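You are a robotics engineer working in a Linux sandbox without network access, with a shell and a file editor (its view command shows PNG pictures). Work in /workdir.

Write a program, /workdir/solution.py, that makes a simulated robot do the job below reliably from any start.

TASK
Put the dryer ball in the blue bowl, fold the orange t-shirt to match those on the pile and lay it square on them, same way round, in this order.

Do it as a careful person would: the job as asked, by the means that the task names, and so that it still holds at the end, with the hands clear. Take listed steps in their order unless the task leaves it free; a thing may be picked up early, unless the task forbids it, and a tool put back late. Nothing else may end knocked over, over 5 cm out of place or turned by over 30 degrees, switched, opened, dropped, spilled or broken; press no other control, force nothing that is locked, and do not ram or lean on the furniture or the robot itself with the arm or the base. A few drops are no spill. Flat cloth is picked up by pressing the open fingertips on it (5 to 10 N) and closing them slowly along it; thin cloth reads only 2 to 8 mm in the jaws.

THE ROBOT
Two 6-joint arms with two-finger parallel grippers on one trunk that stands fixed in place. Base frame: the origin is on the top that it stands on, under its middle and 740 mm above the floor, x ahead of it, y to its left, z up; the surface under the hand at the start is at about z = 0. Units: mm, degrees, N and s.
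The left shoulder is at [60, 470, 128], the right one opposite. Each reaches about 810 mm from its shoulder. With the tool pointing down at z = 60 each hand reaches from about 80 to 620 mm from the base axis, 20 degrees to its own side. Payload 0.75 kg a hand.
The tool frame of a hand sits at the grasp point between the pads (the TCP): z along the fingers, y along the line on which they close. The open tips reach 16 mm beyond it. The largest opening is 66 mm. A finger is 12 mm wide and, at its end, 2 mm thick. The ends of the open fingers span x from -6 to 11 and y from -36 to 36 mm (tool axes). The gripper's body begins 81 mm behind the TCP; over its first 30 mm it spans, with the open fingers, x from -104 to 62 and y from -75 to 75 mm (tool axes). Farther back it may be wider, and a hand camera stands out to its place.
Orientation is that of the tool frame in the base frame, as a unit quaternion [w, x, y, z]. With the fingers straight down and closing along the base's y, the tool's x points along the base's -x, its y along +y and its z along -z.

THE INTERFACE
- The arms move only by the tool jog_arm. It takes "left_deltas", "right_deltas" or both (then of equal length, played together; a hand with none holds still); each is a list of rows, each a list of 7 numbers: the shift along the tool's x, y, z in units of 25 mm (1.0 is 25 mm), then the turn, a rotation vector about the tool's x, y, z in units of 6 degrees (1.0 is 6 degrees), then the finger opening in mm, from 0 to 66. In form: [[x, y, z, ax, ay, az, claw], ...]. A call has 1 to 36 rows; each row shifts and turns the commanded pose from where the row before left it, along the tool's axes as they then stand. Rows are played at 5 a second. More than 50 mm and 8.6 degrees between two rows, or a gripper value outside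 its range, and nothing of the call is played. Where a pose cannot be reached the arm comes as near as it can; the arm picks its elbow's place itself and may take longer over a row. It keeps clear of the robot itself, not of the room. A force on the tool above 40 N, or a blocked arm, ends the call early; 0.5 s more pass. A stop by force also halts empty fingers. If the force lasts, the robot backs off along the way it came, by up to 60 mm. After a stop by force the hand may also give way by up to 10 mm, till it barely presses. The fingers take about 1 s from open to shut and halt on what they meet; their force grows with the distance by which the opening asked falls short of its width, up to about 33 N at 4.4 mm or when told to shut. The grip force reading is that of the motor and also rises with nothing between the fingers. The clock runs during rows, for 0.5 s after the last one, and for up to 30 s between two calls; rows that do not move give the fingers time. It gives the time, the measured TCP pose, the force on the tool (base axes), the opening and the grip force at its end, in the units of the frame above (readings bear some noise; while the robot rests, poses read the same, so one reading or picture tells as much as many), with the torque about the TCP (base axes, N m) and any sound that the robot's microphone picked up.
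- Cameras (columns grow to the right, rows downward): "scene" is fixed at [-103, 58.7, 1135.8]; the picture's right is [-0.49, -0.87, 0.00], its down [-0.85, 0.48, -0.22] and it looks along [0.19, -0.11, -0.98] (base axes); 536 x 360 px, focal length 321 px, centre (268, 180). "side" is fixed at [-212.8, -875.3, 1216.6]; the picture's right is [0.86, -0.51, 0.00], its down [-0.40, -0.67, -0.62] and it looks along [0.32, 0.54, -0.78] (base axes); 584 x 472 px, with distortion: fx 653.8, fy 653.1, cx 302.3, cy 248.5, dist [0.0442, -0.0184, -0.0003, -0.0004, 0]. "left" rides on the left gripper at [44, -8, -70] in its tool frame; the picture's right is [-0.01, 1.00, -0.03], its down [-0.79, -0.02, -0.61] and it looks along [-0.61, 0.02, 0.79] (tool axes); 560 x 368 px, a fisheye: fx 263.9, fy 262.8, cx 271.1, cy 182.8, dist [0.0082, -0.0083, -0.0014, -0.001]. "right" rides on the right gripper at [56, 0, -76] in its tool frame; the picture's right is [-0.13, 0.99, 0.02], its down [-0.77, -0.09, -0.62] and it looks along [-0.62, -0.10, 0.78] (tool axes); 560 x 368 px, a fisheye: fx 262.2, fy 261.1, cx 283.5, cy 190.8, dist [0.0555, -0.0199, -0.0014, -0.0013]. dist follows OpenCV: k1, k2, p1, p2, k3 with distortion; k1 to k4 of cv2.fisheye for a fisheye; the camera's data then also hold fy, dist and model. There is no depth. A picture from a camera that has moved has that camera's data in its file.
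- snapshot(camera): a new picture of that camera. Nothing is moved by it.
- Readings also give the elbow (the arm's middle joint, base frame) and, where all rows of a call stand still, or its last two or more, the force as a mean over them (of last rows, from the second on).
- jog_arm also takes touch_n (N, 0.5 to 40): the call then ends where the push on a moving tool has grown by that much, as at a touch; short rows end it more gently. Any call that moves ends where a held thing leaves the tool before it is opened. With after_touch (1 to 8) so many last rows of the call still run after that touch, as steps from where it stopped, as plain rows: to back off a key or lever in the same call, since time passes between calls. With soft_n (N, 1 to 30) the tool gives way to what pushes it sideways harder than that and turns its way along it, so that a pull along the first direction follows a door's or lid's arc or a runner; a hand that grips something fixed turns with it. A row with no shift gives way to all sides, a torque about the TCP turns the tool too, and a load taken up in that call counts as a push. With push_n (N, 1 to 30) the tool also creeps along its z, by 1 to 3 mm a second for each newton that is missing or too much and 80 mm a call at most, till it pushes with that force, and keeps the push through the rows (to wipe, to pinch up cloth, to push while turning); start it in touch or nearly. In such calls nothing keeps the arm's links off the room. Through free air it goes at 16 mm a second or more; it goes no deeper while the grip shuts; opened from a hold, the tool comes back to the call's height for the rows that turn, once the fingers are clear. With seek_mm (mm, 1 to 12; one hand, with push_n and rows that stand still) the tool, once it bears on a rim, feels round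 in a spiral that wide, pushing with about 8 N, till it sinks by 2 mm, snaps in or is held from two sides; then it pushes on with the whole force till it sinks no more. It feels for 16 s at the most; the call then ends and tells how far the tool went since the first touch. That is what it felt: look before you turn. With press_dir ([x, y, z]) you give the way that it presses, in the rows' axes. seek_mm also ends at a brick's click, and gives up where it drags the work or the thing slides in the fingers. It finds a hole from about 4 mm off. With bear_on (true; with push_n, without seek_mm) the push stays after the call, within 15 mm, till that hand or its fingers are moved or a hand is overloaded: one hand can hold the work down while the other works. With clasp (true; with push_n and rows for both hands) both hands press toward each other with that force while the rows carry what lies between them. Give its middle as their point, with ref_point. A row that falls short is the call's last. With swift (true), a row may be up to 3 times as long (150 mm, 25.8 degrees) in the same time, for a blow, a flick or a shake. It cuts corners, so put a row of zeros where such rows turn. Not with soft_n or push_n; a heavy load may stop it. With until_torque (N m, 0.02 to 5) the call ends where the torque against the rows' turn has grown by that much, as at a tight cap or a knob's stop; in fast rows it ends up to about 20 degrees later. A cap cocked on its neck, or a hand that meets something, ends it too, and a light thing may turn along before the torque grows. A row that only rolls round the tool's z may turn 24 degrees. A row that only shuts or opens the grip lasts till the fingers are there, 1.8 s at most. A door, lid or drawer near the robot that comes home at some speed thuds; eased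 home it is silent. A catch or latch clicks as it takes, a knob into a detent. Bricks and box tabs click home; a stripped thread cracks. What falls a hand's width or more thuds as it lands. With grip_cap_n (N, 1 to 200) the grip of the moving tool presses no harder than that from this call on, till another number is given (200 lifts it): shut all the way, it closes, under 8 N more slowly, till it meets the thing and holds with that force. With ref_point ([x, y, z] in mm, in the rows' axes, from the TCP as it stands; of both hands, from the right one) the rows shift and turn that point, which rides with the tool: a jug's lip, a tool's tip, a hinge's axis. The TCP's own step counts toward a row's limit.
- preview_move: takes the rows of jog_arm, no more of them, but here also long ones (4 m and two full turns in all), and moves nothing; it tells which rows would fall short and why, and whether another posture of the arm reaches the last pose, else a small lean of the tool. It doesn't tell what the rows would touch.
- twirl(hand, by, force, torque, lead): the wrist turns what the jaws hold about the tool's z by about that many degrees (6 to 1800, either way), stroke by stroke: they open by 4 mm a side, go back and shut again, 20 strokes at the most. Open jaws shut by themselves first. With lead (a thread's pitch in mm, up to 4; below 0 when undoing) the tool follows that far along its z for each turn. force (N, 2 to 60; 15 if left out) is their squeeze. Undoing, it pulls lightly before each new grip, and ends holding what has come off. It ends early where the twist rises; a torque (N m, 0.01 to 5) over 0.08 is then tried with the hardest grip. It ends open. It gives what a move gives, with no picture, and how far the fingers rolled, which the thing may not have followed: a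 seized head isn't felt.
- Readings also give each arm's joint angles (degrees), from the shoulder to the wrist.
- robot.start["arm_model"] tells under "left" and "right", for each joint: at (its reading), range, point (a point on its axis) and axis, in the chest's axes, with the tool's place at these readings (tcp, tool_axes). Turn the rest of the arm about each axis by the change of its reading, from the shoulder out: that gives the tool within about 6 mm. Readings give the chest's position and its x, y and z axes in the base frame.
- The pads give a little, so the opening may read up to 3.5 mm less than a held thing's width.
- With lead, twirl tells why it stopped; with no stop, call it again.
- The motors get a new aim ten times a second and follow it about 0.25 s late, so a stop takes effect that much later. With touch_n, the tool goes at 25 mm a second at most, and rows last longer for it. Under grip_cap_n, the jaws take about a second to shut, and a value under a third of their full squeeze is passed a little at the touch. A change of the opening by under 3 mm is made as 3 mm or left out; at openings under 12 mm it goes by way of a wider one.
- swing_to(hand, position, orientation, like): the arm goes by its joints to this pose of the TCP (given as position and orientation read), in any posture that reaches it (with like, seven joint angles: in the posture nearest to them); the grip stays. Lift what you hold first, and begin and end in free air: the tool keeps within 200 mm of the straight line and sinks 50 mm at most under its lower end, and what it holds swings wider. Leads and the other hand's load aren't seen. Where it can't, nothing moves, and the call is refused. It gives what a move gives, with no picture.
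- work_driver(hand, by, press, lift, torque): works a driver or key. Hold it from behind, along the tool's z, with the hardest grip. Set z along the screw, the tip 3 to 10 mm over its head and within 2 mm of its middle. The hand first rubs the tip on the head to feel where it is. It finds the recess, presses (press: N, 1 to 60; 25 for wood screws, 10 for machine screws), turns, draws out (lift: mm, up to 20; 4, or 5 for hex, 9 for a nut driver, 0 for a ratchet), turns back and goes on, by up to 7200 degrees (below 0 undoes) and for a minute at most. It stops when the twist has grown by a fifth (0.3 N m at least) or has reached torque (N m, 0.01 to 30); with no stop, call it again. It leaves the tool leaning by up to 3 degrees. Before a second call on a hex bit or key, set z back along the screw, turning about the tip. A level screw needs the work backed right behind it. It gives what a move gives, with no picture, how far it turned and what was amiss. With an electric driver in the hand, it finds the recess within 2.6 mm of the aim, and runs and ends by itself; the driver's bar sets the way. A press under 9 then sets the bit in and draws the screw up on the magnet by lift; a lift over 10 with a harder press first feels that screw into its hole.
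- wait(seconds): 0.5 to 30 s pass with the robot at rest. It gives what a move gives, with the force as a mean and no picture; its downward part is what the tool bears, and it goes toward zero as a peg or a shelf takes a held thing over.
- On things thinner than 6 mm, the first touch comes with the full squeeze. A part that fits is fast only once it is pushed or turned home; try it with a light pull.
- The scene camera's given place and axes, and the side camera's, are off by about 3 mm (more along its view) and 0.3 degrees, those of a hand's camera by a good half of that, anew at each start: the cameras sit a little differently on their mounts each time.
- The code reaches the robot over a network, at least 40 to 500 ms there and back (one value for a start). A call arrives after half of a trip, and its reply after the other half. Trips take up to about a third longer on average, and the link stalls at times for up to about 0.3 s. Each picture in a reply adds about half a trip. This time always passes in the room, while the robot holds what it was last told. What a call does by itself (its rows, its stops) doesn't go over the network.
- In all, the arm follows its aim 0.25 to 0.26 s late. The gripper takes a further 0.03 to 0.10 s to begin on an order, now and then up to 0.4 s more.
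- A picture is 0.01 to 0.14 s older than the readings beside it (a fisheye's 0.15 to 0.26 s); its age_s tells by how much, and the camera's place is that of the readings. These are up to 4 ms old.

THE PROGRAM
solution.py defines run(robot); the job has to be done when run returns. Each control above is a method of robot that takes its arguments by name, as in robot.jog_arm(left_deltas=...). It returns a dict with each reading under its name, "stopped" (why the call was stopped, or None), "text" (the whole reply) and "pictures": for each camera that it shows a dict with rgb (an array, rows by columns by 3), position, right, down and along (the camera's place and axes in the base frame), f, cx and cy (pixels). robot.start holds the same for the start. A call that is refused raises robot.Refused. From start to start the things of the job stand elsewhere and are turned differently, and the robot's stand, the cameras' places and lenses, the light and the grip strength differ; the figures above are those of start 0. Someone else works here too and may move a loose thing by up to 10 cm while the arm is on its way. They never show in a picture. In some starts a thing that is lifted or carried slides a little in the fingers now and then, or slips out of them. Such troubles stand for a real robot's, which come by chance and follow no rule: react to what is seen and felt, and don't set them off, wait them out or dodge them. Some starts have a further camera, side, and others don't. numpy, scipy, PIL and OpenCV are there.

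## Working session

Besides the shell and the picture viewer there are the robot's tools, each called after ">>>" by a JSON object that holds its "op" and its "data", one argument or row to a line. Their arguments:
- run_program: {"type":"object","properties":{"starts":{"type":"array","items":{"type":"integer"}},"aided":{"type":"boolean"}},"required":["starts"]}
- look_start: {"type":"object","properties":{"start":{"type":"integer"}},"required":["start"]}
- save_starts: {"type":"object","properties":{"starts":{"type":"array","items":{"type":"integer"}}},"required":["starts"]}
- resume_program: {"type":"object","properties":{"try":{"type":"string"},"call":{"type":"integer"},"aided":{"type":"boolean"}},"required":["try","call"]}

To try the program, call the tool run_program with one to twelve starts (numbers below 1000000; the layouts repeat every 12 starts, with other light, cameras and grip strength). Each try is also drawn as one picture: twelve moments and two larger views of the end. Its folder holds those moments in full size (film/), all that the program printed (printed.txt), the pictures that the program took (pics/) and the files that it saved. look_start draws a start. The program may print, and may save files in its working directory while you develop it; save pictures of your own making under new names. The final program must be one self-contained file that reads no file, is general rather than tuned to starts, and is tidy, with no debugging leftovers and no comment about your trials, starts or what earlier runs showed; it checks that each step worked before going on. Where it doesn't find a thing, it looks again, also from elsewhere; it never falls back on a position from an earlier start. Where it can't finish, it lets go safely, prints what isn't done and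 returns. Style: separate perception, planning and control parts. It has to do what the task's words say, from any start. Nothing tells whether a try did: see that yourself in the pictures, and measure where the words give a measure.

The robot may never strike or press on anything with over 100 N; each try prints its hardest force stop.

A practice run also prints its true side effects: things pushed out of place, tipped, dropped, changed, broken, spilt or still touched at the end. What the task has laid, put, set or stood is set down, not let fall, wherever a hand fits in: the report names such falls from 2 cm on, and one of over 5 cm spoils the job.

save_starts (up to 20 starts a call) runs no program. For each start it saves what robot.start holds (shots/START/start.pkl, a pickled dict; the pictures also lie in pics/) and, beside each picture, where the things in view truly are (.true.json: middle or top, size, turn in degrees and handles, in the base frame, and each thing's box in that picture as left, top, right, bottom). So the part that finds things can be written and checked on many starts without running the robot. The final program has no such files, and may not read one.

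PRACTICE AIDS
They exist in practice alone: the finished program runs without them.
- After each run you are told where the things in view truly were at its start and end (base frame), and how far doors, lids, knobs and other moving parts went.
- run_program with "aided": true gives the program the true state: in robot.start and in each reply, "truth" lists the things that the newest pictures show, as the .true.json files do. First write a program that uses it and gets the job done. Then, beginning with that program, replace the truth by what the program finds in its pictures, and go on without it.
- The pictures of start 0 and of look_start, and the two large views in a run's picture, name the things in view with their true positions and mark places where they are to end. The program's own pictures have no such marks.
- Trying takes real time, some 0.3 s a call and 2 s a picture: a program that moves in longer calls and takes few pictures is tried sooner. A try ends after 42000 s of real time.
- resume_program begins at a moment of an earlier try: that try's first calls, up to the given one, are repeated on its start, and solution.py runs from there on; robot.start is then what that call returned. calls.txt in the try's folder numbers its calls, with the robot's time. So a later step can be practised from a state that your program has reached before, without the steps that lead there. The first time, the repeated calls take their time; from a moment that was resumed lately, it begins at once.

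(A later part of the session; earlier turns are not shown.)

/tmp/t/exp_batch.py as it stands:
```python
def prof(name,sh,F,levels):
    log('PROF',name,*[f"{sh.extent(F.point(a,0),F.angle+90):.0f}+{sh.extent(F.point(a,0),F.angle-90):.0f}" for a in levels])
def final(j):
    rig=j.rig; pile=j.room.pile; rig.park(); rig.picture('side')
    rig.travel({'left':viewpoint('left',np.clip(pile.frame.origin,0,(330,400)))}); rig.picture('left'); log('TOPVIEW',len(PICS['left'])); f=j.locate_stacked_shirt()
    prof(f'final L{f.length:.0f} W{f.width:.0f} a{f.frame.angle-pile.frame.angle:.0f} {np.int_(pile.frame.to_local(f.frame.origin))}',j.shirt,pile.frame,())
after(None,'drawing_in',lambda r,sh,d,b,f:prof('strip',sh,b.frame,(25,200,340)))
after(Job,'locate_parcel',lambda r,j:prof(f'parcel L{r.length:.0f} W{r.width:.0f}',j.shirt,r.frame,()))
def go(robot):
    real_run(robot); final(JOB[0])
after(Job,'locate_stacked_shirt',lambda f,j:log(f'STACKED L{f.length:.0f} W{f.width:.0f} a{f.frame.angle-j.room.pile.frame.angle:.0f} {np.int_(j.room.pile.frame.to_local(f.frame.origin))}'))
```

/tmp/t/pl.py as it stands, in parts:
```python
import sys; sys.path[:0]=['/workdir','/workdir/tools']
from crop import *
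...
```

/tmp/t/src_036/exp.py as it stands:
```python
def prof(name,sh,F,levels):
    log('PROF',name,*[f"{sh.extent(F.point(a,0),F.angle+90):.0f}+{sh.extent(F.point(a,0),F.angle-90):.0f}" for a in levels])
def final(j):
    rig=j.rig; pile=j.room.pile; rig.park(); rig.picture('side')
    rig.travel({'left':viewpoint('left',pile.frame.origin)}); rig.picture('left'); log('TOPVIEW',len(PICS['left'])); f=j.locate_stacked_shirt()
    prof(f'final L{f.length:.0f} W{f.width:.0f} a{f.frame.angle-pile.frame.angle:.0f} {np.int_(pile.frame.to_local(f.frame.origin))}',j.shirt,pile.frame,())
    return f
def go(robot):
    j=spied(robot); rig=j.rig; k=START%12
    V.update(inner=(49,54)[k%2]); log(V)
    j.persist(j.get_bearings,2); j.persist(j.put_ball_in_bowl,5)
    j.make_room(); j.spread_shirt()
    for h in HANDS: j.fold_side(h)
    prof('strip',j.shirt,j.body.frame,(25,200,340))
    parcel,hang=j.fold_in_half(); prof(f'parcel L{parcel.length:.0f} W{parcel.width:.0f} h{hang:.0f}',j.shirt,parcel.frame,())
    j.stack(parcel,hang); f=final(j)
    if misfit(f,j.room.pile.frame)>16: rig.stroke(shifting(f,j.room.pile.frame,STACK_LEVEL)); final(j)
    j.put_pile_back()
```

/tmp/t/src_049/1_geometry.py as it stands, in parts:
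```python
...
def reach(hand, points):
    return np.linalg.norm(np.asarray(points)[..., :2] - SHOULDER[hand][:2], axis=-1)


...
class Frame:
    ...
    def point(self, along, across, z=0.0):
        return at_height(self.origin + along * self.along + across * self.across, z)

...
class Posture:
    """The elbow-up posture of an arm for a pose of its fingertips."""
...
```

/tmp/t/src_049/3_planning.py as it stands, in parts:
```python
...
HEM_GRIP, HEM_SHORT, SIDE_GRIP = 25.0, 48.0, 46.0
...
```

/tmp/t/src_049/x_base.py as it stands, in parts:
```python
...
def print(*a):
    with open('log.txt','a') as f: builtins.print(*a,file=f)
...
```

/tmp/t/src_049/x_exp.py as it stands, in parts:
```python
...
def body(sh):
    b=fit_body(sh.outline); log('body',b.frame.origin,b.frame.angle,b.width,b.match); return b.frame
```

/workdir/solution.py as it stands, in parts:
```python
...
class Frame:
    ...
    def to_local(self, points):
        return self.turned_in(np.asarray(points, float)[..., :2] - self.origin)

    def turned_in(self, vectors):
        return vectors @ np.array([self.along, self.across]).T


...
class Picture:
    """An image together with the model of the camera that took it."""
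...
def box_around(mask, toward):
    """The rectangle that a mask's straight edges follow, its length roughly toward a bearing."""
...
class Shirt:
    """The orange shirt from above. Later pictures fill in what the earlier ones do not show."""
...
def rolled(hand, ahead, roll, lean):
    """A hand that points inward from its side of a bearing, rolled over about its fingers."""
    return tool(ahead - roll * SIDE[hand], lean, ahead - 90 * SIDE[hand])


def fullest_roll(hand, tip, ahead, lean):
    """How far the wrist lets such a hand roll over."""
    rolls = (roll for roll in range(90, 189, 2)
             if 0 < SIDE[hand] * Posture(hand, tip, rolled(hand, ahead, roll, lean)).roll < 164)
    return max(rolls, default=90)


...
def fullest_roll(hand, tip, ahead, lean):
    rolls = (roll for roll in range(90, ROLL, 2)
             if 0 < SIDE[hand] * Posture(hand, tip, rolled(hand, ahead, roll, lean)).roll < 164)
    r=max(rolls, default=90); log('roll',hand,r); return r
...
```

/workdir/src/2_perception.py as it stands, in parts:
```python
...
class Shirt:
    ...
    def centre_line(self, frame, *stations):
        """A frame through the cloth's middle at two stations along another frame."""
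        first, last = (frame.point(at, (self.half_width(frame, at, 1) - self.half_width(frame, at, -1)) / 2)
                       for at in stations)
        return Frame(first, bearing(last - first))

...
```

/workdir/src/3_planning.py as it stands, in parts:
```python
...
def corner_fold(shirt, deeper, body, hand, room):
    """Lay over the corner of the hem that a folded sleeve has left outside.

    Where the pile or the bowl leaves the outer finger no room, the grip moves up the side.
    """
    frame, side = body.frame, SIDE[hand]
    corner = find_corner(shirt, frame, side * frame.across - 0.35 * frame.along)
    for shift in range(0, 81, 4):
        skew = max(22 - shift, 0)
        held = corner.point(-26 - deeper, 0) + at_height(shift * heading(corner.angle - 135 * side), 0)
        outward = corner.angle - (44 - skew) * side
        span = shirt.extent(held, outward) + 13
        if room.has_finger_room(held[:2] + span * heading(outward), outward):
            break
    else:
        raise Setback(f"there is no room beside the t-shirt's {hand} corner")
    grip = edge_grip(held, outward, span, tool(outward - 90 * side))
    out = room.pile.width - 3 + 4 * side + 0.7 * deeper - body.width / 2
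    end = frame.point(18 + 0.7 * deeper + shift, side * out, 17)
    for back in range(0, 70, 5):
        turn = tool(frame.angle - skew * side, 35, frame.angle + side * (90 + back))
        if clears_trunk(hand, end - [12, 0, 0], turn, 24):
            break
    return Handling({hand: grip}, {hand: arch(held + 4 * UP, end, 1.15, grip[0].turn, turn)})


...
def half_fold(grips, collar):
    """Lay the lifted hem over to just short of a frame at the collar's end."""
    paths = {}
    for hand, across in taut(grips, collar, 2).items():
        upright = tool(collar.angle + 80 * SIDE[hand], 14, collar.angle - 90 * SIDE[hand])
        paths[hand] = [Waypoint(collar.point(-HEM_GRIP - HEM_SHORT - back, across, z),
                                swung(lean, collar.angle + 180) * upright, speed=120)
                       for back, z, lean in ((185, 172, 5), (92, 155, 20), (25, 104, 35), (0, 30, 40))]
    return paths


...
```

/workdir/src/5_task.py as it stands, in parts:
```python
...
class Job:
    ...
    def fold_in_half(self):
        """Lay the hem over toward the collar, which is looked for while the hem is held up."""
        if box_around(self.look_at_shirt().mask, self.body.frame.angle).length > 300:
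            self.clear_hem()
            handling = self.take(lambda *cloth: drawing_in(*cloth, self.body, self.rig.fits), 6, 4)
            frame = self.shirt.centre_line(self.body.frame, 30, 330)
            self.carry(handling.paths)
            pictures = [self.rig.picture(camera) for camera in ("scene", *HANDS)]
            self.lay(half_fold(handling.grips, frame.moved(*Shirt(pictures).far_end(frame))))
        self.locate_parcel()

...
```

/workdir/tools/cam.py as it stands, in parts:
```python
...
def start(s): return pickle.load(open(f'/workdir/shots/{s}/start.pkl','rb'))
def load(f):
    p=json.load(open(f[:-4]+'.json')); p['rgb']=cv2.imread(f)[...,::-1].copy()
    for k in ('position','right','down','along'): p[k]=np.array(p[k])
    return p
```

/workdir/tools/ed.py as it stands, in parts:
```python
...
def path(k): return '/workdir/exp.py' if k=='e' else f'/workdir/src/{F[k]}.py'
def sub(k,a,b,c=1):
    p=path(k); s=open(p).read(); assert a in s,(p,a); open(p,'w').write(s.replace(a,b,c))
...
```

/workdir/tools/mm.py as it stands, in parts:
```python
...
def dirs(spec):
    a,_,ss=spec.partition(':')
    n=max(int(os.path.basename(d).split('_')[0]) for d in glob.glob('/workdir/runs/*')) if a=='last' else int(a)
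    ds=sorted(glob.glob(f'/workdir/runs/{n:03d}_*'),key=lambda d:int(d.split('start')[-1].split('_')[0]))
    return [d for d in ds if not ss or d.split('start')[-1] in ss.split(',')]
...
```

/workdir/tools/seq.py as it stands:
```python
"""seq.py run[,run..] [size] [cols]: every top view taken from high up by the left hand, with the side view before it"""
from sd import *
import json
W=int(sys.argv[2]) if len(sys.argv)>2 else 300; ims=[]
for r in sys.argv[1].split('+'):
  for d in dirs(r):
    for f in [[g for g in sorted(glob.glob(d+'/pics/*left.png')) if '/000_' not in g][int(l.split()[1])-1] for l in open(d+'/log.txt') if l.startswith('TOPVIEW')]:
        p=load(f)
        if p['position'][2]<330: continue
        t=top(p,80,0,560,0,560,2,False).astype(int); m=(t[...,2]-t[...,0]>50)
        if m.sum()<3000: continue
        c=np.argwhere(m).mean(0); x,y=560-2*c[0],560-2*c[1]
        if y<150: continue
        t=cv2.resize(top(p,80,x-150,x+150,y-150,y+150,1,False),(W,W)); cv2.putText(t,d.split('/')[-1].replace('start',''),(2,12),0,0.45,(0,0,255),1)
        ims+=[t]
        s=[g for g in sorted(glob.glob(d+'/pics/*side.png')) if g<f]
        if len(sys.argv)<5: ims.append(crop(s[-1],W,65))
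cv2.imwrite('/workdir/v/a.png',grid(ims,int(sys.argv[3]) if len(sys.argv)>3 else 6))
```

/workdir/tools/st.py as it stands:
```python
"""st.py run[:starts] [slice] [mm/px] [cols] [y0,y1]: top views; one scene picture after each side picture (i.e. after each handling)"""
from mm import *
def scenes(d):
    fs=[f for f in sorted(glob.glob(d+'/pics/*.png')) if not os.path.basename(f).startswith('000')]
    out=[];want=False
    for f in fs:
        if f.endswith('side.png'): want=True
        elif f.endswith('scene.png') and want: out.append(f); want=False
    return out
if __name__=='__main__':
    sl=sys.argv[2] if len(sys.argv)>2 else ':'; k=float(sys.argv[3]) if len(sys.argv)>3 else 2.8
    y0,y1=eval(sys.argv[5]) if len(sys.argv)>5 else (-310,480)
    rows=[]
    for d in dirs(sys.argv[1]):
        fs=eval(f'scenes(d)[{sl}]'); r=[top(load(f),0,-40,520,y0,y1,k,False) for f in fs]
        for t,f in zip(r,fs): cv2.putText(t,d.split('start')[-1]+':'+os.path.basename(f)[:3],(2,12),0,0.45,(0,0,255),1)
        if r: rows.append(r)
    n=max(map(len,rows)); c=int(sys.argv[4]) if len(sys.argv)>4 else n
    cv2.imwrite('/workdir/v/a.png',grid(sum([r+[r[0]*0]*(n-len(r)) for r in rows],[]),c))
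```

View /workdir/v/a.png

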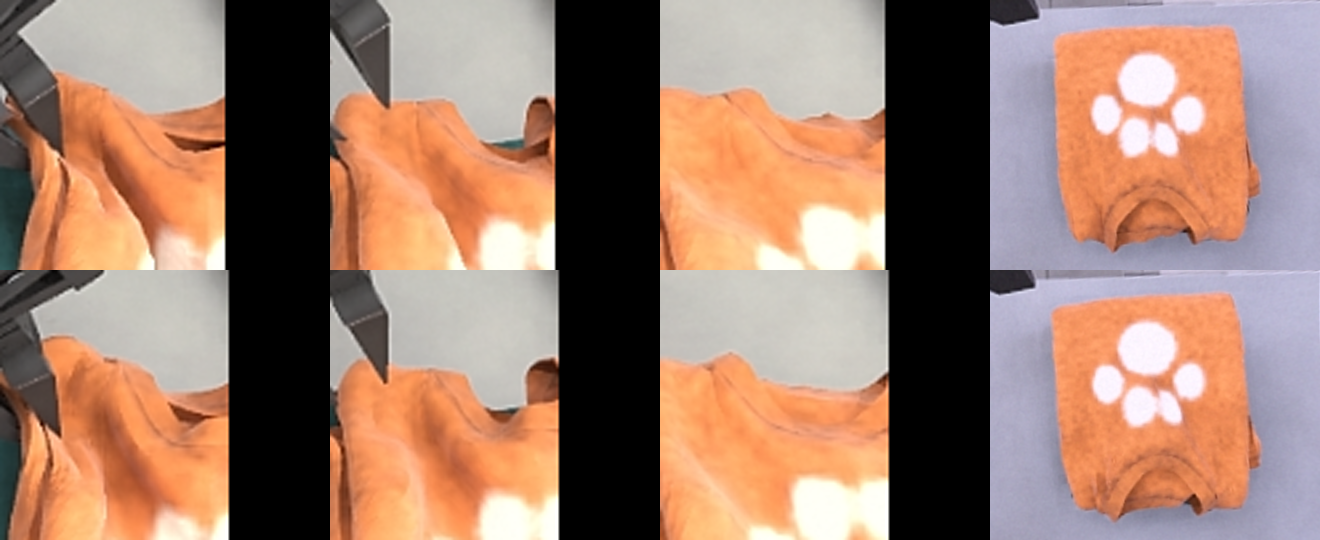

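```bash
cd /workdir; ls runs | tail -2; sed -n '/^class Posture/,/^class Picture/p' src/1_geometry.py; cat > /tmp/t/rl.py <<'EOF'
import sys; sys.path.insert(0,'/workdir')
import os; os.chdir('/tmp/t')
import solution as S, numpy as np, pickle
S.log=lambda *a:0
for tip,ang in (((284,322,84),0),((300,350,84),-14),((250,320,84),3),((194,282,84),4),((241,386,84),-10),((159,340,84),2)):
    tip=np.array(tip,float); lean=np.interp(S.reach('left',tip),(100,250),(0,38))
    print(tip,ang,int(lean),[int(S.Posture('left',tip,S.rolled('left',ang,r,lean)).roll) for r in (0,45,90,120,140,160,180,190)],[S.fullest_roll('left',tip,ang,l) for l in (lean,20,10,0)])
d=pickle.load(open('/workdir/shots/0/start.pkl','rb')); m=d['arm_model']['left']
print([j['range'] for j in (m['joints'] if isinstance(m,dict) and 'joints' in m else [])] or m)
EOF
python /tmp/t/rl.py | cut -c1-600
```

```text
051_start342
052_start342
class Posture:
    """The elbow-up posture of an arm for a pose of its fingertips."""

    def __init__(self, hand, tip, turn):
        _, closing, fingers = turn.as_matrix().T
        shoulder = SHOULDER[hand]
        wrist = np.asarray(tip, float) - WRIST_TO_TIP * fingers
        span = wrist - shoulder
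        self.stretch = float(np.linalg.norm(span))
        length = min(self.stretch, UPPER_ARM + FOREARM - 0.1)
        rise = np.arctan2(span[2], np.hypot(span[0], span[1]))
        upper = rise + np.arccos((UPPER_ARM**2 + length**2 - FOREARM**2) / (2 * UPPER_ARM * length))
        outward = unit(at_height(span, 0))
        hinge = np.cross(UP, outward)
        elbow = shoulder + UPPER_ARM * (np.cos(upper) * outward + np.sin(upper) * UP)
        forearm = unit(wrist - elbow)
        wrist_hinge = unit(np.cross(forearm, fingers))
        self.upper_arm_rise = np.degrees(upper)
        self.wrist_bend = np.degrees(np.arccos(np.clip(forearm @ fingers, -1, 1)))
        self.bent_down = np.cross(forearm, fingers) @ hinge > -0.15
        self.roll = np.degrees(np.arctan2(np.cross(wrist_hinge, closing) @ fingers,
                                          wrist_hinge @ closing))
        self.axes = np.array([UP, hinge, hinge, forearm, wrist_hinge, fingers])
        self.pivots = np.array([shoulder, shoulder, elbow, wrist, wrist, wrist])

    def feasible(self):
        return (self.stretch < 595 and self.upper_arm_rise > 10 and self.bent_down
                and 20 < self.wrist_bend < 123 and abs(self.roll) < 172)

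    def twists(self):
        """The hand's twist (turn, shift) for an offset of each joint and of the arm's foot."""
        return np.block([[self.axes.T, np.zeros((3, 3))],
                         [np.cross(self.pivots, self.axes).T, np.eye(3)]])


class Picture:
[284. 322.  84.] 0 38 [22, 67, 112, 142, 162, -177, -157, -147] [140, 170, 184, 188]
[300. 350.  84.] -14 38 [34, 79, 124, 154, 174, -165, -145, -135] [128, 150, 162, 176]
[250. 320.  84.] 3 35 [14, 59, 104, 134, 154, 174, -165, -155] [148, 176, 188, 188]
[194. 282.  84.] 4 33 [-10, 34, 79, 109, 129, 149, 169, 179] [174, 188, 188, 188]
[241. 386.  84.] -10 25 [23, 68, 113, 143, 163, -176, -156, -146] [140, 146, 162, 178]
[159. 340.  84.] 2 16 [-32, 12, 57, 87, 107, 127, 147, 157] [188, 188, 188, 188]
{'at': [64.08, 43.59, 0.0, 23.23, 0.06, 114.22, 63.69], 'range': [[-175.0, 175.0], [-104.0, 70.0], [0.0, 0.0], [2.0, 178.0], [-175.0, 175.0], [-105.0, 126.0], [-175.0, 175.0]], 'point': [[60.0, 470.0, -48.0], [60.0, 470.0, 0.0], [60.0, 470.0, 0.0], [169.3, 245.1, 176.2], [249.6, 79.8, 255.0], [289.8, -2.9, 294.3], [288.9, -1.2, 189.6]], 'axis': [[0.0, 0.0, -1.0], [0.8994, 0.437, 0.0], [0.0, 0.0, 0.0], [0.8994, 0.437, 0.0], [-0.4018, 0.8268, -0.3936], [0.8996, 0.4367, -0.0009], [0.0087, -0.0159, 0.9998]], 'slides': [False, False, False, False, False, False, False], 'tcp': [288.1, 0.3, 94.6], 't
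```

```bash
cd /workdir; cp /tmp/t/exp_batch.py exp.py; ./mk; cd tools; cat > po.py <<'EOF'
"""po.py runs: how far the final shirt's sides bulge beyond their median line (left, right), fill ratio"""
import sys; sys.path.insert(0,'/workdir')
from st import *
import solution as S
S.log=lambda *a:0
A=[]
for r in sys.argv[1].split('+'):
  out=[]
  for d in dirs(r):
    f=sorted(glob.glob(d+'/pics/*left.png'))[-1]; sh=S.Shirt([S.Picture(load(f))],70); b=S.box_around(sh.mask,0); F=b.frame
    al,ac=F.to_local(sh.outline.points).T; n=F.turned_in(sh.outline.normals)
    v=[(s*ac).max()-np.median((s*ac)[(s*n[:,1]>0.8)&(s*ac>60)]) for s in (1,-1)]
    w,h=cv2.minAreaRect(np.float32(sh.outline.points))[1]
    out.append(f'{d[-3:]}:{v[0]:.0f},{v[1]:.0f} {max(w,h):.0f}x{min(w,h):.0f} {sh.area/w/h:.2f}'); A.append(v+[max(w,h),min(w,h)])
  print(' | '.join(out))
print(np.median(A,0),np.std(A,0))
EOF
python po.py 043+047+049+050
```

```text
unused ['START']
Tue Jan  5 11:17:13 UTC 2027
300:3,1 243x183 0.92 | 301:5,4 225x193 0.90 | 302:2,4 211x186 0.91 | 303:7,5 227x203 0.90 | 304:2,6 239x196 0.89 | 305:4,2 228x202 0.80 | 306:4,2 213x185 0.92 | 307:3,4 223x201 0.92 | 308:5,2 230x189 0.91 | 309:3,2 223x192 0.92 | 310:3,4 229x191 0.91 | 311:1,3 224x173 0.93
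312:2,5 229x187 0.90 | 313:2,3 236x189 0.91 | 314:5,4 243x195 0.86 | 315:4,3 222x196 0.89 | 316:3,3 232x177 0.89 | 317:2,2 234x192 0.91 | 318:4,2 224x178 0.91 | 319:2,2 229x188 0.91 | 320:2,4 237x184 0.91 | 321:4,5 235x191 0.91 | 322:3,3 224x182 0.90 | 323:4,3 228x189 0.89
324:2,1 244x186 0.91 | 325:4,2 223x187 0.90 | 326:9,3 222x202 0.88 | 327:3,3 215x197 0.92 | 328:17,2 249x212 0.87 | 329:3,3 225x184 0.90 | 330:2,2 231x185 0.91 | 331:2,2 229x181 0.92 | 332:2,6 234x198 0.90 | 333:2,2 236x185 0.93 | 334:3,5 221x180 0.88 | 335:3,7 235x191 0.75
336:4,2 224x189 0.92 | 337:2,3 231x185 0.92 | 338:5,3 221x191 0.88 | 339:5,2 221x192 0.89 | 340:6,6 240x192 0.86 | 341:2,8 241x170 0.89 | 342:2,12 217x201 0.88 | 343:4,5 233x192 0.89 | 344:4,2 238x210 0.90 | 345:2,2 229x180 0.92 | 346:5,4 228x198 0.89 | 347:2,5 227x193 0.90
[  2.9   3.  228.6 189.7] [2.5 2.  8.2 8.6]
```

```bash
cd /workdir; cat > /tmp/t/e6.py <<'EOF'
import sys; sys.path.insert(0,'/workdir/tools')
from ed import *
sub('p','room.pile.width - 3 + 4 * side','room.pile.width - 4 + 5 * side')
sub('t','centre_line(self.body.frame, 30, 330)','centre_line(self.body.frame, 40, 330)')
sub('p','collar.point(-HEM_GRIP - HEM_SHORT - back, across, z)','collar.point(-HEM_GRIP - HEM_SHORT - back, across + 2, z)')
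EOF
python /tmp/t/e6.py; grep -c "at_hem" src/2_perception.py; ./mk; python /tmp/t/pl.py > /tmp/t/pl.out; grep -c 'FAIL\|WRAP' /tmp/t/pl.out; cd tools; python /tmp/t/smoke.py | grep -c FAIL
```

```text
2
unused ['START']
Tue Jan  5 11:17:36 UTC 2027
0
0
```

>>> {"op": "run_program", "data": {
  "starts": [348,349,350,351,352,353,354,355,356,357,358,359]
}}

```text
start 348: the program ran to its end; ended at 430 s after 222 calls; force stops 0; side effects: none; picture: runs/053_start348/film.png
truly, at the start (base frame, mm): dryer ball middle [100.0, 258.0, 27.0], turned 71.0 degrees; blue bowl top [272.0, -494.0, 3.0], turned 97.0 degrees; orange t-shirt middle [270.0, -110.0, 20.0], its own corners (two of the hem, then the upper outer ends) [[311.0, -109.0, 2.0], [319.0, -85.0, 1.0], [238.0, -19.0, 1.0], [392.0, -172.0, 1.0]], the middle of its top edge [281.0, -158.0, 1.0], 28% lying open; folded t-shirt middle [336.0, 383.0, 51.0], turned 91.0 degrees; folded t-shirt middle [328.0, 375.0, 30.0], turned 92.0 degrees; folded t-shirt middle [334.0, 384.0, 10.0], turned 89.0 degrees; enamel bowl middle [272.0, -494.0, 19.0], turned 97.0 degrees; side brush middle [265.0, 832.0, 41.0], turned 88.0 degrees
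truly, at the end (base frame, mm): dryer ball middle [268.0, -492.0, 31.0], turned -12.0 degrees; blue bowl top [272.0, -494.0, 3.0], turned 97.0 degrees; orange t-shirt middle [346.0, 372.0, 75.0], its own corners (two of the hem, then the upper outer ends) [[271.0, 349.0, 68.0], [266.0, 393.0, 70.0], [336.0, 407.0, 79.0], [288.0, 396.0, 75.0]], the middle of its top edge [232.0, 362.0, 64.0], 28% lying open; folded t-shirt middle [334.0, 381.0, 51.0], turned 92.0 degrees; enamel bowl middle [272.0, -494.0, 19.0], turned 97.0 degrees; folded t-shirt middle [327.0, 371.0, 30.0], turned 92.0 degrees; folded t-shirt middle [332.0, 377.0, 10.0], turned 90.0 degrees; side brush middle [265.0, 832.0, 41.0], turned 88.0 degrees; side brush middle [105.0, 838.0, 41.0], turned 88.0 degrees

start 349: the program ran to its end; ended at 358 s after 231 calls; force stops 0; side effects: none; picture: runs/053_start349/film.png
truly, at the start (base frame, mm): dryer ball middle [56.0, 200.0, 26.0], turned -123.0 degrees; blue bowl top [237.0, -402.0, 3.0], turned 83.0 degrees; orange t-shirt middle [157.0, -86.0, 20.0], its own corners (two of the hem, then the upper outer ends) [[199.0, -91.0, 2.0], [209.0, -69.0, 0.0], [139.0, 8.0, 0.0], [269.0, -166.0, 1.0]], the middle of its top edge [161.0, -135.0, 0.0], 28% lying open; folded t-shirt middle [291.0, 293.0, 51.0], turned 96.0 degrees; folded t-shirt middle [285.0, 283.0, 30.0], turned 97.0 degrees; folded t-shirt middle [289.0, 289.0, 9.0], turned 95.0 degrees; enamel bowl middle [237.0, -402.0, 20.0], turned 83.0 degrees; side brush middle [284.0, 767.0, 39.0], turned 84.0 degrees; side brush middle [125.0, 784.0, 39.0], turned 84.0 degrees
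truly, at the end (base frame, mm): dryer ball middle [240.0, -403.0, 30.0], turned -129.0 degrees; blue bowl top [237.0, -402.0, 3.0], turned 83.0 degrees; orange t-shirt middle [303.0, 295.0, 75.0], its own corners (two of the hem, then the upper outer ends) [[226.0, 271.0, 71.0], [227.0, 307.0, 72.0], [289.0, 254.0, 75.0], [259.0, 337.0, 71.0]], the middle of its top edge [197.0, 267.0, 63.0], 27% lying open; enamel bowl middle [237.0, -402.0, 20.0], turned 83.0 degrees; folded t-shirt middle [297.0, 293.0, 51.0], turned 96.0 degrees; folded t-shirt middle [290.0, 283.0, 30.0], turned 97.0 degrees; folded t-shirt middle [295.0, 287.0, 9.0], turned 95.0 degrees; side brush middle [284.0, 767.0, 39.0], turned 84.0 degrees; side brush middle [125.0, 784.0, 39.0], turned 84.0 degrees

start 350: the program ran to its end; ended at 457 s after 282 calls; force stops 0; side effects: none; picture: runs/053_start350/film.png
truly, at the start (base frame, mm): dryer ball middle [105.0, 292.0, 21.0], turned 118.0 degrees; blue bowl top [294.0, -416.0, -2.0], turned 52.0 degrees; orange t-shirt middle [205.0, -49.0, 15.0], its own corners (two of the hem, then the upper outer ends) [[239.0, -72.0, -4.0], [259.0, -58.0, -4.0], [233.0, 43.0, -5.0], [267.0, -171.0, -4.0]], the middle of its top edge [185.0, -94.0, -5.0], 29% lying open; enamel bowl middle [294.0, -416.0, 13.0], turned 52.0 degrees; folded t-shirt middle [301.0, 358.0, 46.0], turned 93.0 degrees; folded t-shirt middle [294.0, 351.0, 25.0], turned 95.0 degrees; folded t-shirt middle [300.0, 360.0, 4.0], turned 92.0 degrees
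truly, at the end (base frame, mm): dryer ball middle [287.0, -402.0, 25.0], turned 51.0 degrees; blue bowl top [292.0, -413.0, -2.0], turned 52.0 degrees; orange t-shirt middle [316.0, 350.0, 70.0], its own corners (two of the hem, then the upper outer ends) [[248.0, 338.0, 69.0], [243.0, 363.0, 77.0], [276.0, 327.0, 80.0], [263.0, 362.0, 83.0]], the middle of its top edge [219.0, 345.0, 58.0], 25% lying open; folded t-shirt middle [306.0, 359.0, 46.0], turned 96.0 degrees; enamel bowl middle [292.0, -413.0, 13.0], turned 52.0 degrees; folded t-shirt middle [299.0, 349.0, 25.0], turned 98.0 degrees; folded t-shirt middle [304.0, 353.0, 4.0], turned 96.0 degrees; side brush middle [196.0, 818.0, 36.0], turned 92.0 degrees

start 351: the program ran to its end; ended at 405 s after 247 calls; force stops 0; side effects: none; picture: runs/053_start351/film.png
truly, at the start (base frame, mm): dryer ball middle [18.0, 328.0, 21.0], turned -59.0 degrees; blue bowl top [158.0, -292.0, 0.0], turned 103.0 degrees; orange t-shirt middle [242.0, -38.0, 17.0], its own corners (two of the hem, then the upper outer ends) [[281.0, -51.0, -1.0], [296.0, -32.0, -2.0], [244.0, 59.0, -3.0], [334.0, -139.0, -2.0]], the middle of its top edge [235.0, -86.0, -3.0], 29% lying open; folded t-shirt middle [233.0, 254.0, 48.0], turned 107.0 degrees; folded t-shirt middle [229.0, 243.0, 27.0], turned 108.0 degrees; folded t-shirt middle [232.0, 250.0, 6.0], turned 105.0 degrees; enamel bowl middle [158.0, -292.0, 17.0], turned 103.0 degrees
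truly, at the end (base frame, mm): dryer ball middle [155.0, -302.0, 25.0], turned -98.0 degrees; blue bowl top [158.0, -293.0, 0.0], turned 103.0 degrees; orange t-shirt middle [236.0, 254.0, 72.0], its own corners (two of the hem, then the upper outer ends) [[158.0, 226.0, 71.0], [160.0, 250.0, 68.0], [222.0, 209.0, 70.0], [205.0, 288.0, 67.0]], the middle of its top edge [124.0, 226.0, 60.0], 26% lying open; folded t-shirt middle [230.0, 250.0, 48.0], turned 105.0 degrees; folded t-shirt middle [225.0, 238.0, 27.0], turned 107.0 degrees; enamel bowl middle [158.0, -293.0, 17.0], turned 103.0 degrees; folded t-shirt middle [229.0, 243.0, 6.0], turned 105.0 degrees; side brush middle [139.0, 863.0, 34.0], turned 95.0 degrees

start 352: the program ran to its end; ended at 426 s after 240 calls; force stops 0; side effects: none; picture: runs/053_start352/film.png
truly, at the start (base frame, mm): dryer ball middle [73.0, 311.0, 24.0], turned 72.0 degrees; blue bowl top [357.0, -252.0, 4.0], turned 75.0 degrees; orange t-shirt middle [249.0, 45.0, 21.0], its own corners (two of the hem, then the upper outer ends) [[280.0, 17.0, 2.0], [301.0, 28.0, 1.0], [290.0, 132.0, 1.0], [293.0, -85.0, 2.0]], the middle of its top edge [224.0, 3.0, 1.0], 28% lying open; folded t-shirt middle [284.0, 332.0, 52.0], turned 89.0 degrees; folded t-shirt middle [276.0, 326.0, 31.0], turned 90.0 degrees; folded t-shirt middle [283.0, 334.0, 10.0], turned 88.0 degrees; enamel bowl middle [357.0, -252.0, 20.0], turned 75.0 degrees
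truly, at the end (base frame, mm): dryer ball middle [354.0, -252.0, 28.0], turned 29.0 degrees; blue bowl top [357.0, -251.0, 4.0], turned 75.0 degrees; orange t-shirt middle [297.0, 329.0, 78.0], its own corners (two of the hem, then the upper outer ends) [[244.0, 346.0, 68.0], [239.0, 349.0, 66.0], [264.0, 304.0, 86.0], [242.0, 337.0, 74.0]], the middle of its top edge [176.0, 335.0, 64.0], 26% lying open; folded t-shirt middle [287.0, 329.0, 52.0], turned 89.0 degrees; folded t-shirt middle [279.0, 322.0, 31.0], turned 90.0 degrees; folded t-shirt middle [285.0, 327.0, 10.0], turned 88.0 degrees; enamel bowl middle [357.0, -251.0, 20.0], turned 75.0 degrees; side brush middle [253.0, 913.0, 38.0], turned 88.0 degrees

start 353: the program ran to its end; ended at 372 s after 229 calls; force stops 0; side effects: none; picture: runs/053_start353/film.png
truly, at the start (base frame, mm): dryer ball middle [72.0, 268.0, 24.0], turned 17.0 degrees; blue bowl top [266.0, -323.0, 2.0], turned 69.0 degrees; orange t-shirt middle [296.0, -90.0, 18.0], its own corners (two of the hem, then the upper outer ends) [[328.0, -117.0, 0.0], [349.0, -104.0, -1.0], [333.0, -1.0, -1.0], [346.0, -218.0, -1.0]], the middle of its top edge [272.0, -133.0, -1.0], 29% lying open; folded t-shirt middle [307.0, 313.0, 50.0], turned 84.0 degrees; enamel bowl middle [266.0, -323.0, 17.0], turned 69.0 degrees; folded t-shirt middle [301.0, 312.0, 28.0], turned 85.0 degrees; folded t-shirt middle [308.0, 320.0, 8.0], turned 82.0 degrees
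truly, at the end (base frame, mm): dryer ball middle [259.0, -321.0, 27.0], turned 2.0 degrees; blue bowl top [266.0, -323.0, 2.0], turned 69.0 degrees; orange t-shirt middle [322.0, 304.0, 74.0], its own corners (two of the hem, then the upper outer ends) [[248.0, 294.0, 68.0], [252.0, 324.0, 69.0], [294.0, 260.0, 73.0], [287.0, 364.0, 70.0]], the middle of its top edge [204.0, 310.0, 62.0], 27% lying open; folded t-shirt middle [311.0, 311.0, 50.0], turned 85.0 degrees; folded t-shirt middle [305.0, 309.0, 28.0], turned 86.0 degrees; enamel bowl middle [266.0, -323.0, 17.0], turned 69.0 degrees; folded t-shirt middle [311.0, 314.0, 8.0], turned 84.0 degrees; side brush middle [228.0, 834.0, 35.0], turned 89.0 degrees

start 354: the program ran to its end; ended at 427 s after 232 calls; force stops 0; side effects: none; picture: runs/053_start354/film.png
truly, at the start (base frame, mm): dryer ball middle [23.0, 187.0, 17.0], turned -88.0 degrees; blue bowl top [364.0, -310.0, -6.0], turned 94.0 degrees; orange t-shirt middle [180.0, -134.0, 11.0], its own corners (two of the hem, then the upper outer ends) [[211.0, -162.0, -7.0], [232.0, -150.0, -8.0], [219.0, -46.0, -9.0], [226.0, -264.0, -8.0]], the middle of its top edge [155.0, -177.0, -8.0], 28% lying open; enamel bowl middle [364.0, -310.0, 11.0], turned 94.0 degrees; folded t-shirt middle [313.0, 358.0, 42.0], turned 102.0 degrees; folded t-shirt middle [307.0, 350.0, 21.0], turned 103.0 degrees; folded t-shirt middle [311.0, 355.0, 0.0], turned 100.0 degrees
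truly, at the end (base frame, mm): dryer ball middle [363.0, -306.0, 21.0], turned -124.0 degrees; blue bowl top [364.0, -310.0, -6.0], turned 94.0 degrees; orange t-shirt middle [326.0, 353.0, 67.0], its own corners (two of the hem, then the upper outer ends) [[284.0, 354.0, 60.0], [260.0, 354.0, 70.0], [315.0, 349.0, 79.0], [268.0, 315.0, 70.0]], the middle of its top edge [211.0, 327.0, 54.0], 26% lying open; folded t-shirt middle [313.0, 352.0, 42.0], turned 100.0 degrees; folded t-shirt middle [308.0, 345.0, 21.0], turned 102.0 degrees; folded t-shirt middle [312.0, 346.0, 0.0], turned 100.0 degrees; enamel bowl middle [364.0, -310.0, 11.0], turned 94.0 degrees; side brush middle [273.0, 803.0, 33.0], turned 87.0 degrees; side brush middle [114.0, 812.0, 33.0], turned 87.0 degrees

start 355: the program ran to its end; ended at 565 s after 266 calls; force stops 0; side effects: none; picture: runs/053_start355/film.png
truly, at the start (base frame, mm): dryer ball middle [33.0, 269.0, 16.0], turned -140.0 degrees; blue bowl top [150.0, -222.0, -6.0], turned 103.0 degrees; orange t-shirt middle [242.0, 55.0, 11.0], its own corners (two of the hem, then the upper outer ends) [[281.0, 40.0, -7.0], [297.0, 59.0, -8.0], [248.0, 151.0, -9.0], [330.0, -50.0, -8.0]], the middle of its top edge [233.0, 7.0, -8.0], 29% lying open; folded t-shirt middle [318.0, 385.0, 42.0], turned 100.0 degrees; folded t-shirt middle [312.0, 374.0, 21.0], turned 101.0 degrees; folded t-shirt middle [316.0, 382.0, 0.0], turned 98.0 degrees; enamel bowl middle [150.0, -222.0, 9.0], turned 103.0 degrees
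truly, at the end (base frame, mm): dryer ball middle [148.0, -226.0, 20.0], turned -136.0 degrees; blue bowl top [150.0, -222.0, -6.0], turned 103.0 degrees; orange t-shirt middle [321.0, 385.0, 66.0], its own corners (two of the hem, then the upper outer ends) [[265.0, 353.0, 57.0], [247.0, 405.0, 62.0], [320.0, 333.0, 70.0], [254.0, 393.0, 69.0]], the middle of its top edge [210.0, 362.0, 54.0], 26% lying open; folded t-shirt middle [308.0, 387.0, 42.0], turned 101.0 degrees; folded t-shirt middle [303.0, 376.0, 21.0], turned 103.0 degrees; folded t-shirt middle [308.0, 379.0, 0.0], turned 100.0 degrees; enamel bowl middle [150.0, -222.0, 9.0], turned 103.0 degrees

start 356: the program ran to its end; ended at 393 s after 239 calls; force stops 0; side effects: none; picture: runs/053_start356/film.png
truly, at the start (base frame, mm): dryer ball middle [11.0, 204.0, 25.0], turned -77.0 degrees; blue bowl top [224.0, -253.0, 3.0], turned 101.0 degrees; orange t-shirt middle [243.0, 22.0, 20.0], its own corners (two of the hem, then the upper outer ends) [[284.0, 13.0, 1.0], [297.0, 34.0, 0.0], [236.0, 118.0, 0.0], [346.0, -69.0, 1.0]], the middle of its top edge [242.0, -27.0, 0.0], 29% lying open; enamel bowl middle [224.0, -253.0, 19.0], turned 101.0 degrees; folded t-shirt middle [305.0, 393.0, 51.0], turned 89.0 degrees; folded t-shirt middle [297.0, 386.0, 30.0], turned 90.0 degrees; folded t-shirt middle [305.0, 394.0, 9.0], turned 88.0 degrees
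truly, at the end (base frame, mm): dryer ball middle [217.0, -256.0, 29.0], turned -84.0 degrees; blue bowl top [223.0, -253.0, 3.0], turned 101.0 degrees; orange t-shirt middle [312.0, 388.0, 75.0], its own corners (two of the hem, then the upper outer ends) [[240.0, 397.0, 64.0], [245.0, 402.0, 76.0], [272.0, 355.0, 88.0], [258.0, 373.0, 82.0]], the middle of its top edge [219.0, 385.0, 63.0], 24% lying open; folded t-shirt middle [309.0, 388.0, 51.0], turned 88.0 degrees; folded t-shirt middle [301.0, 383.0, 30.0], turned 89.0 degrees; folded t-shirt middle [310.0, 387.0, 9.0], turned 87.0 degrees; enamel bowl middle [223.0, -253.0, 19.0], turned 101.0 degrees; side brush middle [245.0, 907.0, 40.0], turned 88.0 degrees

start 357: the program ran to its end; ended at 294 s after 204 calls; force stops 0; side effects: none; picture: runs/053_start357/film.png
truly, at the start (base frame, mm): dryer ball middle [-4.0, 279.0, 23.0], turned 82.0 degrees; blue bowl top [240.0, -349.0, 2.0], turned 61.0 degrees; orange t-shirt middle [230.0, 13.0, 19.0], its own corners (two of the hem, then the upper outer ends) [[270.0, 0.0, 1.0], [285.0, 20.0, -1.0], [231.0, 109.0, -1.0], [325.0, -87.0, 0.0]], the middle of its top edge [225.0, -36.0, -1.0], 29% lying open; folded t-shirt middle [204.0, 274.0, 50.0], turned 92.0 degrees; folded t-shirt middle [196.0, 268.0, 29.0], turned 93.0 degrees; folded t-shirt middle [204.0, 277.0, 8.0], turned 90.0 degrees; enamel bowl middle [240.0, -349.0, 18.0], turned 61.0 degrees
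truly, at the end (base frame, mm): dryer ball middle [238.0, -345.0, 27.0], turned 60.0 degrees; blue bowl top [240.0, -349.0, 2.0], turned 61.0 degrees; orange t-shirt middle [221.0, 280.0, 74.0], its own corners (two of the hem, then the upper outer ends) [[144.0, 277.0, 69.0], [151.0, 298.0, 70.0], [199.0, 221.0, 74.0], [176.0, 333.0, 70.0]], the middle of its top edge [102.0, 276.0, 63.0], 27% lying open; enamel bowl middle [240.0, -349.0, 18.0], turned 61.0 degrees; folded t-shirt middle [204.0, 274.0, 50.0], turned 92.0 degrees; folded t-shirt middle [196.0, 268.0, 29.0], turned 93.0 degrees; folded t-shirt middle [204.0, 277.0, 8.0], turned 90.0 degrees; side brush middle [192.0, 840.0, 39.0], turned 91.0 degrees

start 358: the program ran to its end; ended at 365 s after 217 calls; force stops 0; side effects: none; picture: runs/053_start358/film.png
truly, at the start (base frame, mm): dryer ball middle [-5.0, 331.0, 19.0], turned 40.0 degrees; blue bowl top [257.0, -308.0, -2.0], turned 53.0 degrees; orange t-shirt middle [179.0, -21.0, 15.0], its own corners (two of the hem, then the upper outer ends) [[221.0, -27.0, -3.0], [232.0, -6.0, -4.0], [165.0, 74.0, -5.0], [289.0, -104.0, -4.0]], the middle of its top edge [182.0, -70.0, -4.0], 29% lying open; enamel bowl middle [257.0, -308.0, 15.0], turned 53.0 degrees; folded t-shirt middle [281.0, 317.0, 46.0], turned 80.0 degrees; folded t-shirt middle [275.0, 320.0, 25.0], turned 81.0 degrees; folded t-shirt middle [282.0, 324.0, 4.0], turned 79.0 degrees
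truly, at the end (base frame, mm): dryer ball middle [253.0, -309.0, 23.0], turned 87.0 degrees; blue bowl top [257.0, -308.0, -2.0], turned 53.0 degrees; orange t-shirt middle [287.0, 316.0, 70.0], its own corners (two of the hem, then the upper outer ends) [[213.0, 304.0, 62.0], [233.0, 385.0, 65.0], [250.0, 260.0, 79.0], [245.0, 353.0, 71.0]], the middle of its top edge [182.0, 340.0, 58.0], 26% lying open; folded t-shirt middle [281.0, 317.0, 46.0], turned 80.0 degrees; folded t-shirt middle [275.0, 320.0, 25.0], turned 81.0 degrees; enamel bowl middle [257.0, -308.0, 15.0], turned 53.0 degrees; folded t-shirt middle [282.0, 324.0, 4.0], turned 79.0 degrees; side brush middle [211.0, 829.0, 36.0], turned 90.0 degrees

start 359: the program ran to its end; ended at 448 s after 258 calls; force stops 0; side effects: none; picture: runs/053_start359/film.png
truly, at the start (base frame, mm): dryer ball middle [52.0, 163.0, 23.0], turned 119.0 degrees; blue bowl top [221.0, -325.0, 0.0], turned 64.0 degrees; orange t-shirt middle [160.0, -83.0, 17.0], its own corners (two of the hem, then the upper outer ends) [[192.0, -110.0, -1.0], [213.0, -98.0, -3.0], [197.0, 6.0, -3.0], [210.0, -211.0, -2.0]], the middle of its top edge [136.0, -127.0, -3.0], 29% lying open; enamel bowl middle [221.0, -325.0, 17.0], turned 64.0 degrees; folded t-shirt middle [272.0, 296.0, 48.0], turned 105.0 degrees; folded t-shirt middle [267.0, 287.0, 27.0], turned 106.0 degrees; folded t-shirt middle [271.0, 292.0, 6.0], turned 104.0 degrees
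truly, at the end (base frame, mm): dryer ball middle [216.0, -326.0, 27.0], turned 137.0 degrees; blue bowl top [221.0, -325.0, 0.0], turned 64.0 degrees; orange t-shirt middle [286.0, 289.0, 72.0], its own corners (two of the hem, then the upper outer ends) [[221.0, 265.0, 67.0], [221.0, 293.0, 68.0], [287.0, 232.0, 75.0], [230.0, 357.0, 71.0]], the middle of its top edge [168.0, 264.0, 66.0], 25% lying open; folded t-shirt middle [265.0, 289.0, 48.0], turned 104.0 degrees; folded t-shirt middle [268.0, 283.0, 27.0], turned 107.0 degrees; enamel bowl middle [221.0, -325.0, 17.0], turned 64.0 degrees; folded t-shirt middle [272.0, 287.0, 6.0], turned 105.0 degrees; side brush middle [192.0, 838.0, 34.0], turned 91.0 degrees
```

```bash
cd /workdir; cp -r src /tmp/t/src_053; tools/sum 053; rm -f v/a.png; cd tools; python po.py 053; python seq.py 053 300 6 1
```

```text
348 L235 W182 -> L230 W190 a0 [ 0 -9]
349 L236 W190 -> L227 W189 a2 [-3 2]
350 L229 W176 -> L225 W186 a-2 [-1 -6] MISS;SETBACK ( 1 (right hand): the held thing left the tool; the commanded pose;
351 L234 W182 -> L230 W180 a-4 [-6 7] final L231 W182 a-4 [-5 4] MISS;
352 L240 W177 -> L228 W191 a4 [-15 0] final L231 W191 a-2 [-3 2]
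353 L236 W181 -> L231 W187 a1 [ 0 -3]
354 L236 W178 -> L230 W179 a2 [-3 -2]
355 L235 W178 -> L229 W189 a6 [-6 8] final L237 W188 a5 [-2 1]
356 L240 W171 -> L230 W176 a0 [-5 3]
357 L235 W177 -> L235 W184 a-2 [4 8]
358 L238 W180 -> L221 W199 a-2 [-5 3]
359 L239 W173 -> L234 W183 a-3 [-10 10] final L239 W180 a-4 [-3 0]
348:3,2 233x196 0.91 | 349:3,3 232x197 0.91 | 350:2,2 222x185 0.73 | 351:3,2 223x178 0.91 | 352:6,4 234x195 0.89 | 353:4,2 235x190 0.91 | 354:3,5 231x180 0.90 | 355:11,2 218x188 0.88 | 356:2,2 229x175 0.92 | 357:2,2 234x182 0.93 | 358:3,2 220x184 0.60 | 359:4,3 236x178 0.62
[  3.1   2.2 231.3 184.3] [2.5 1.1 6.3 7.2]
```

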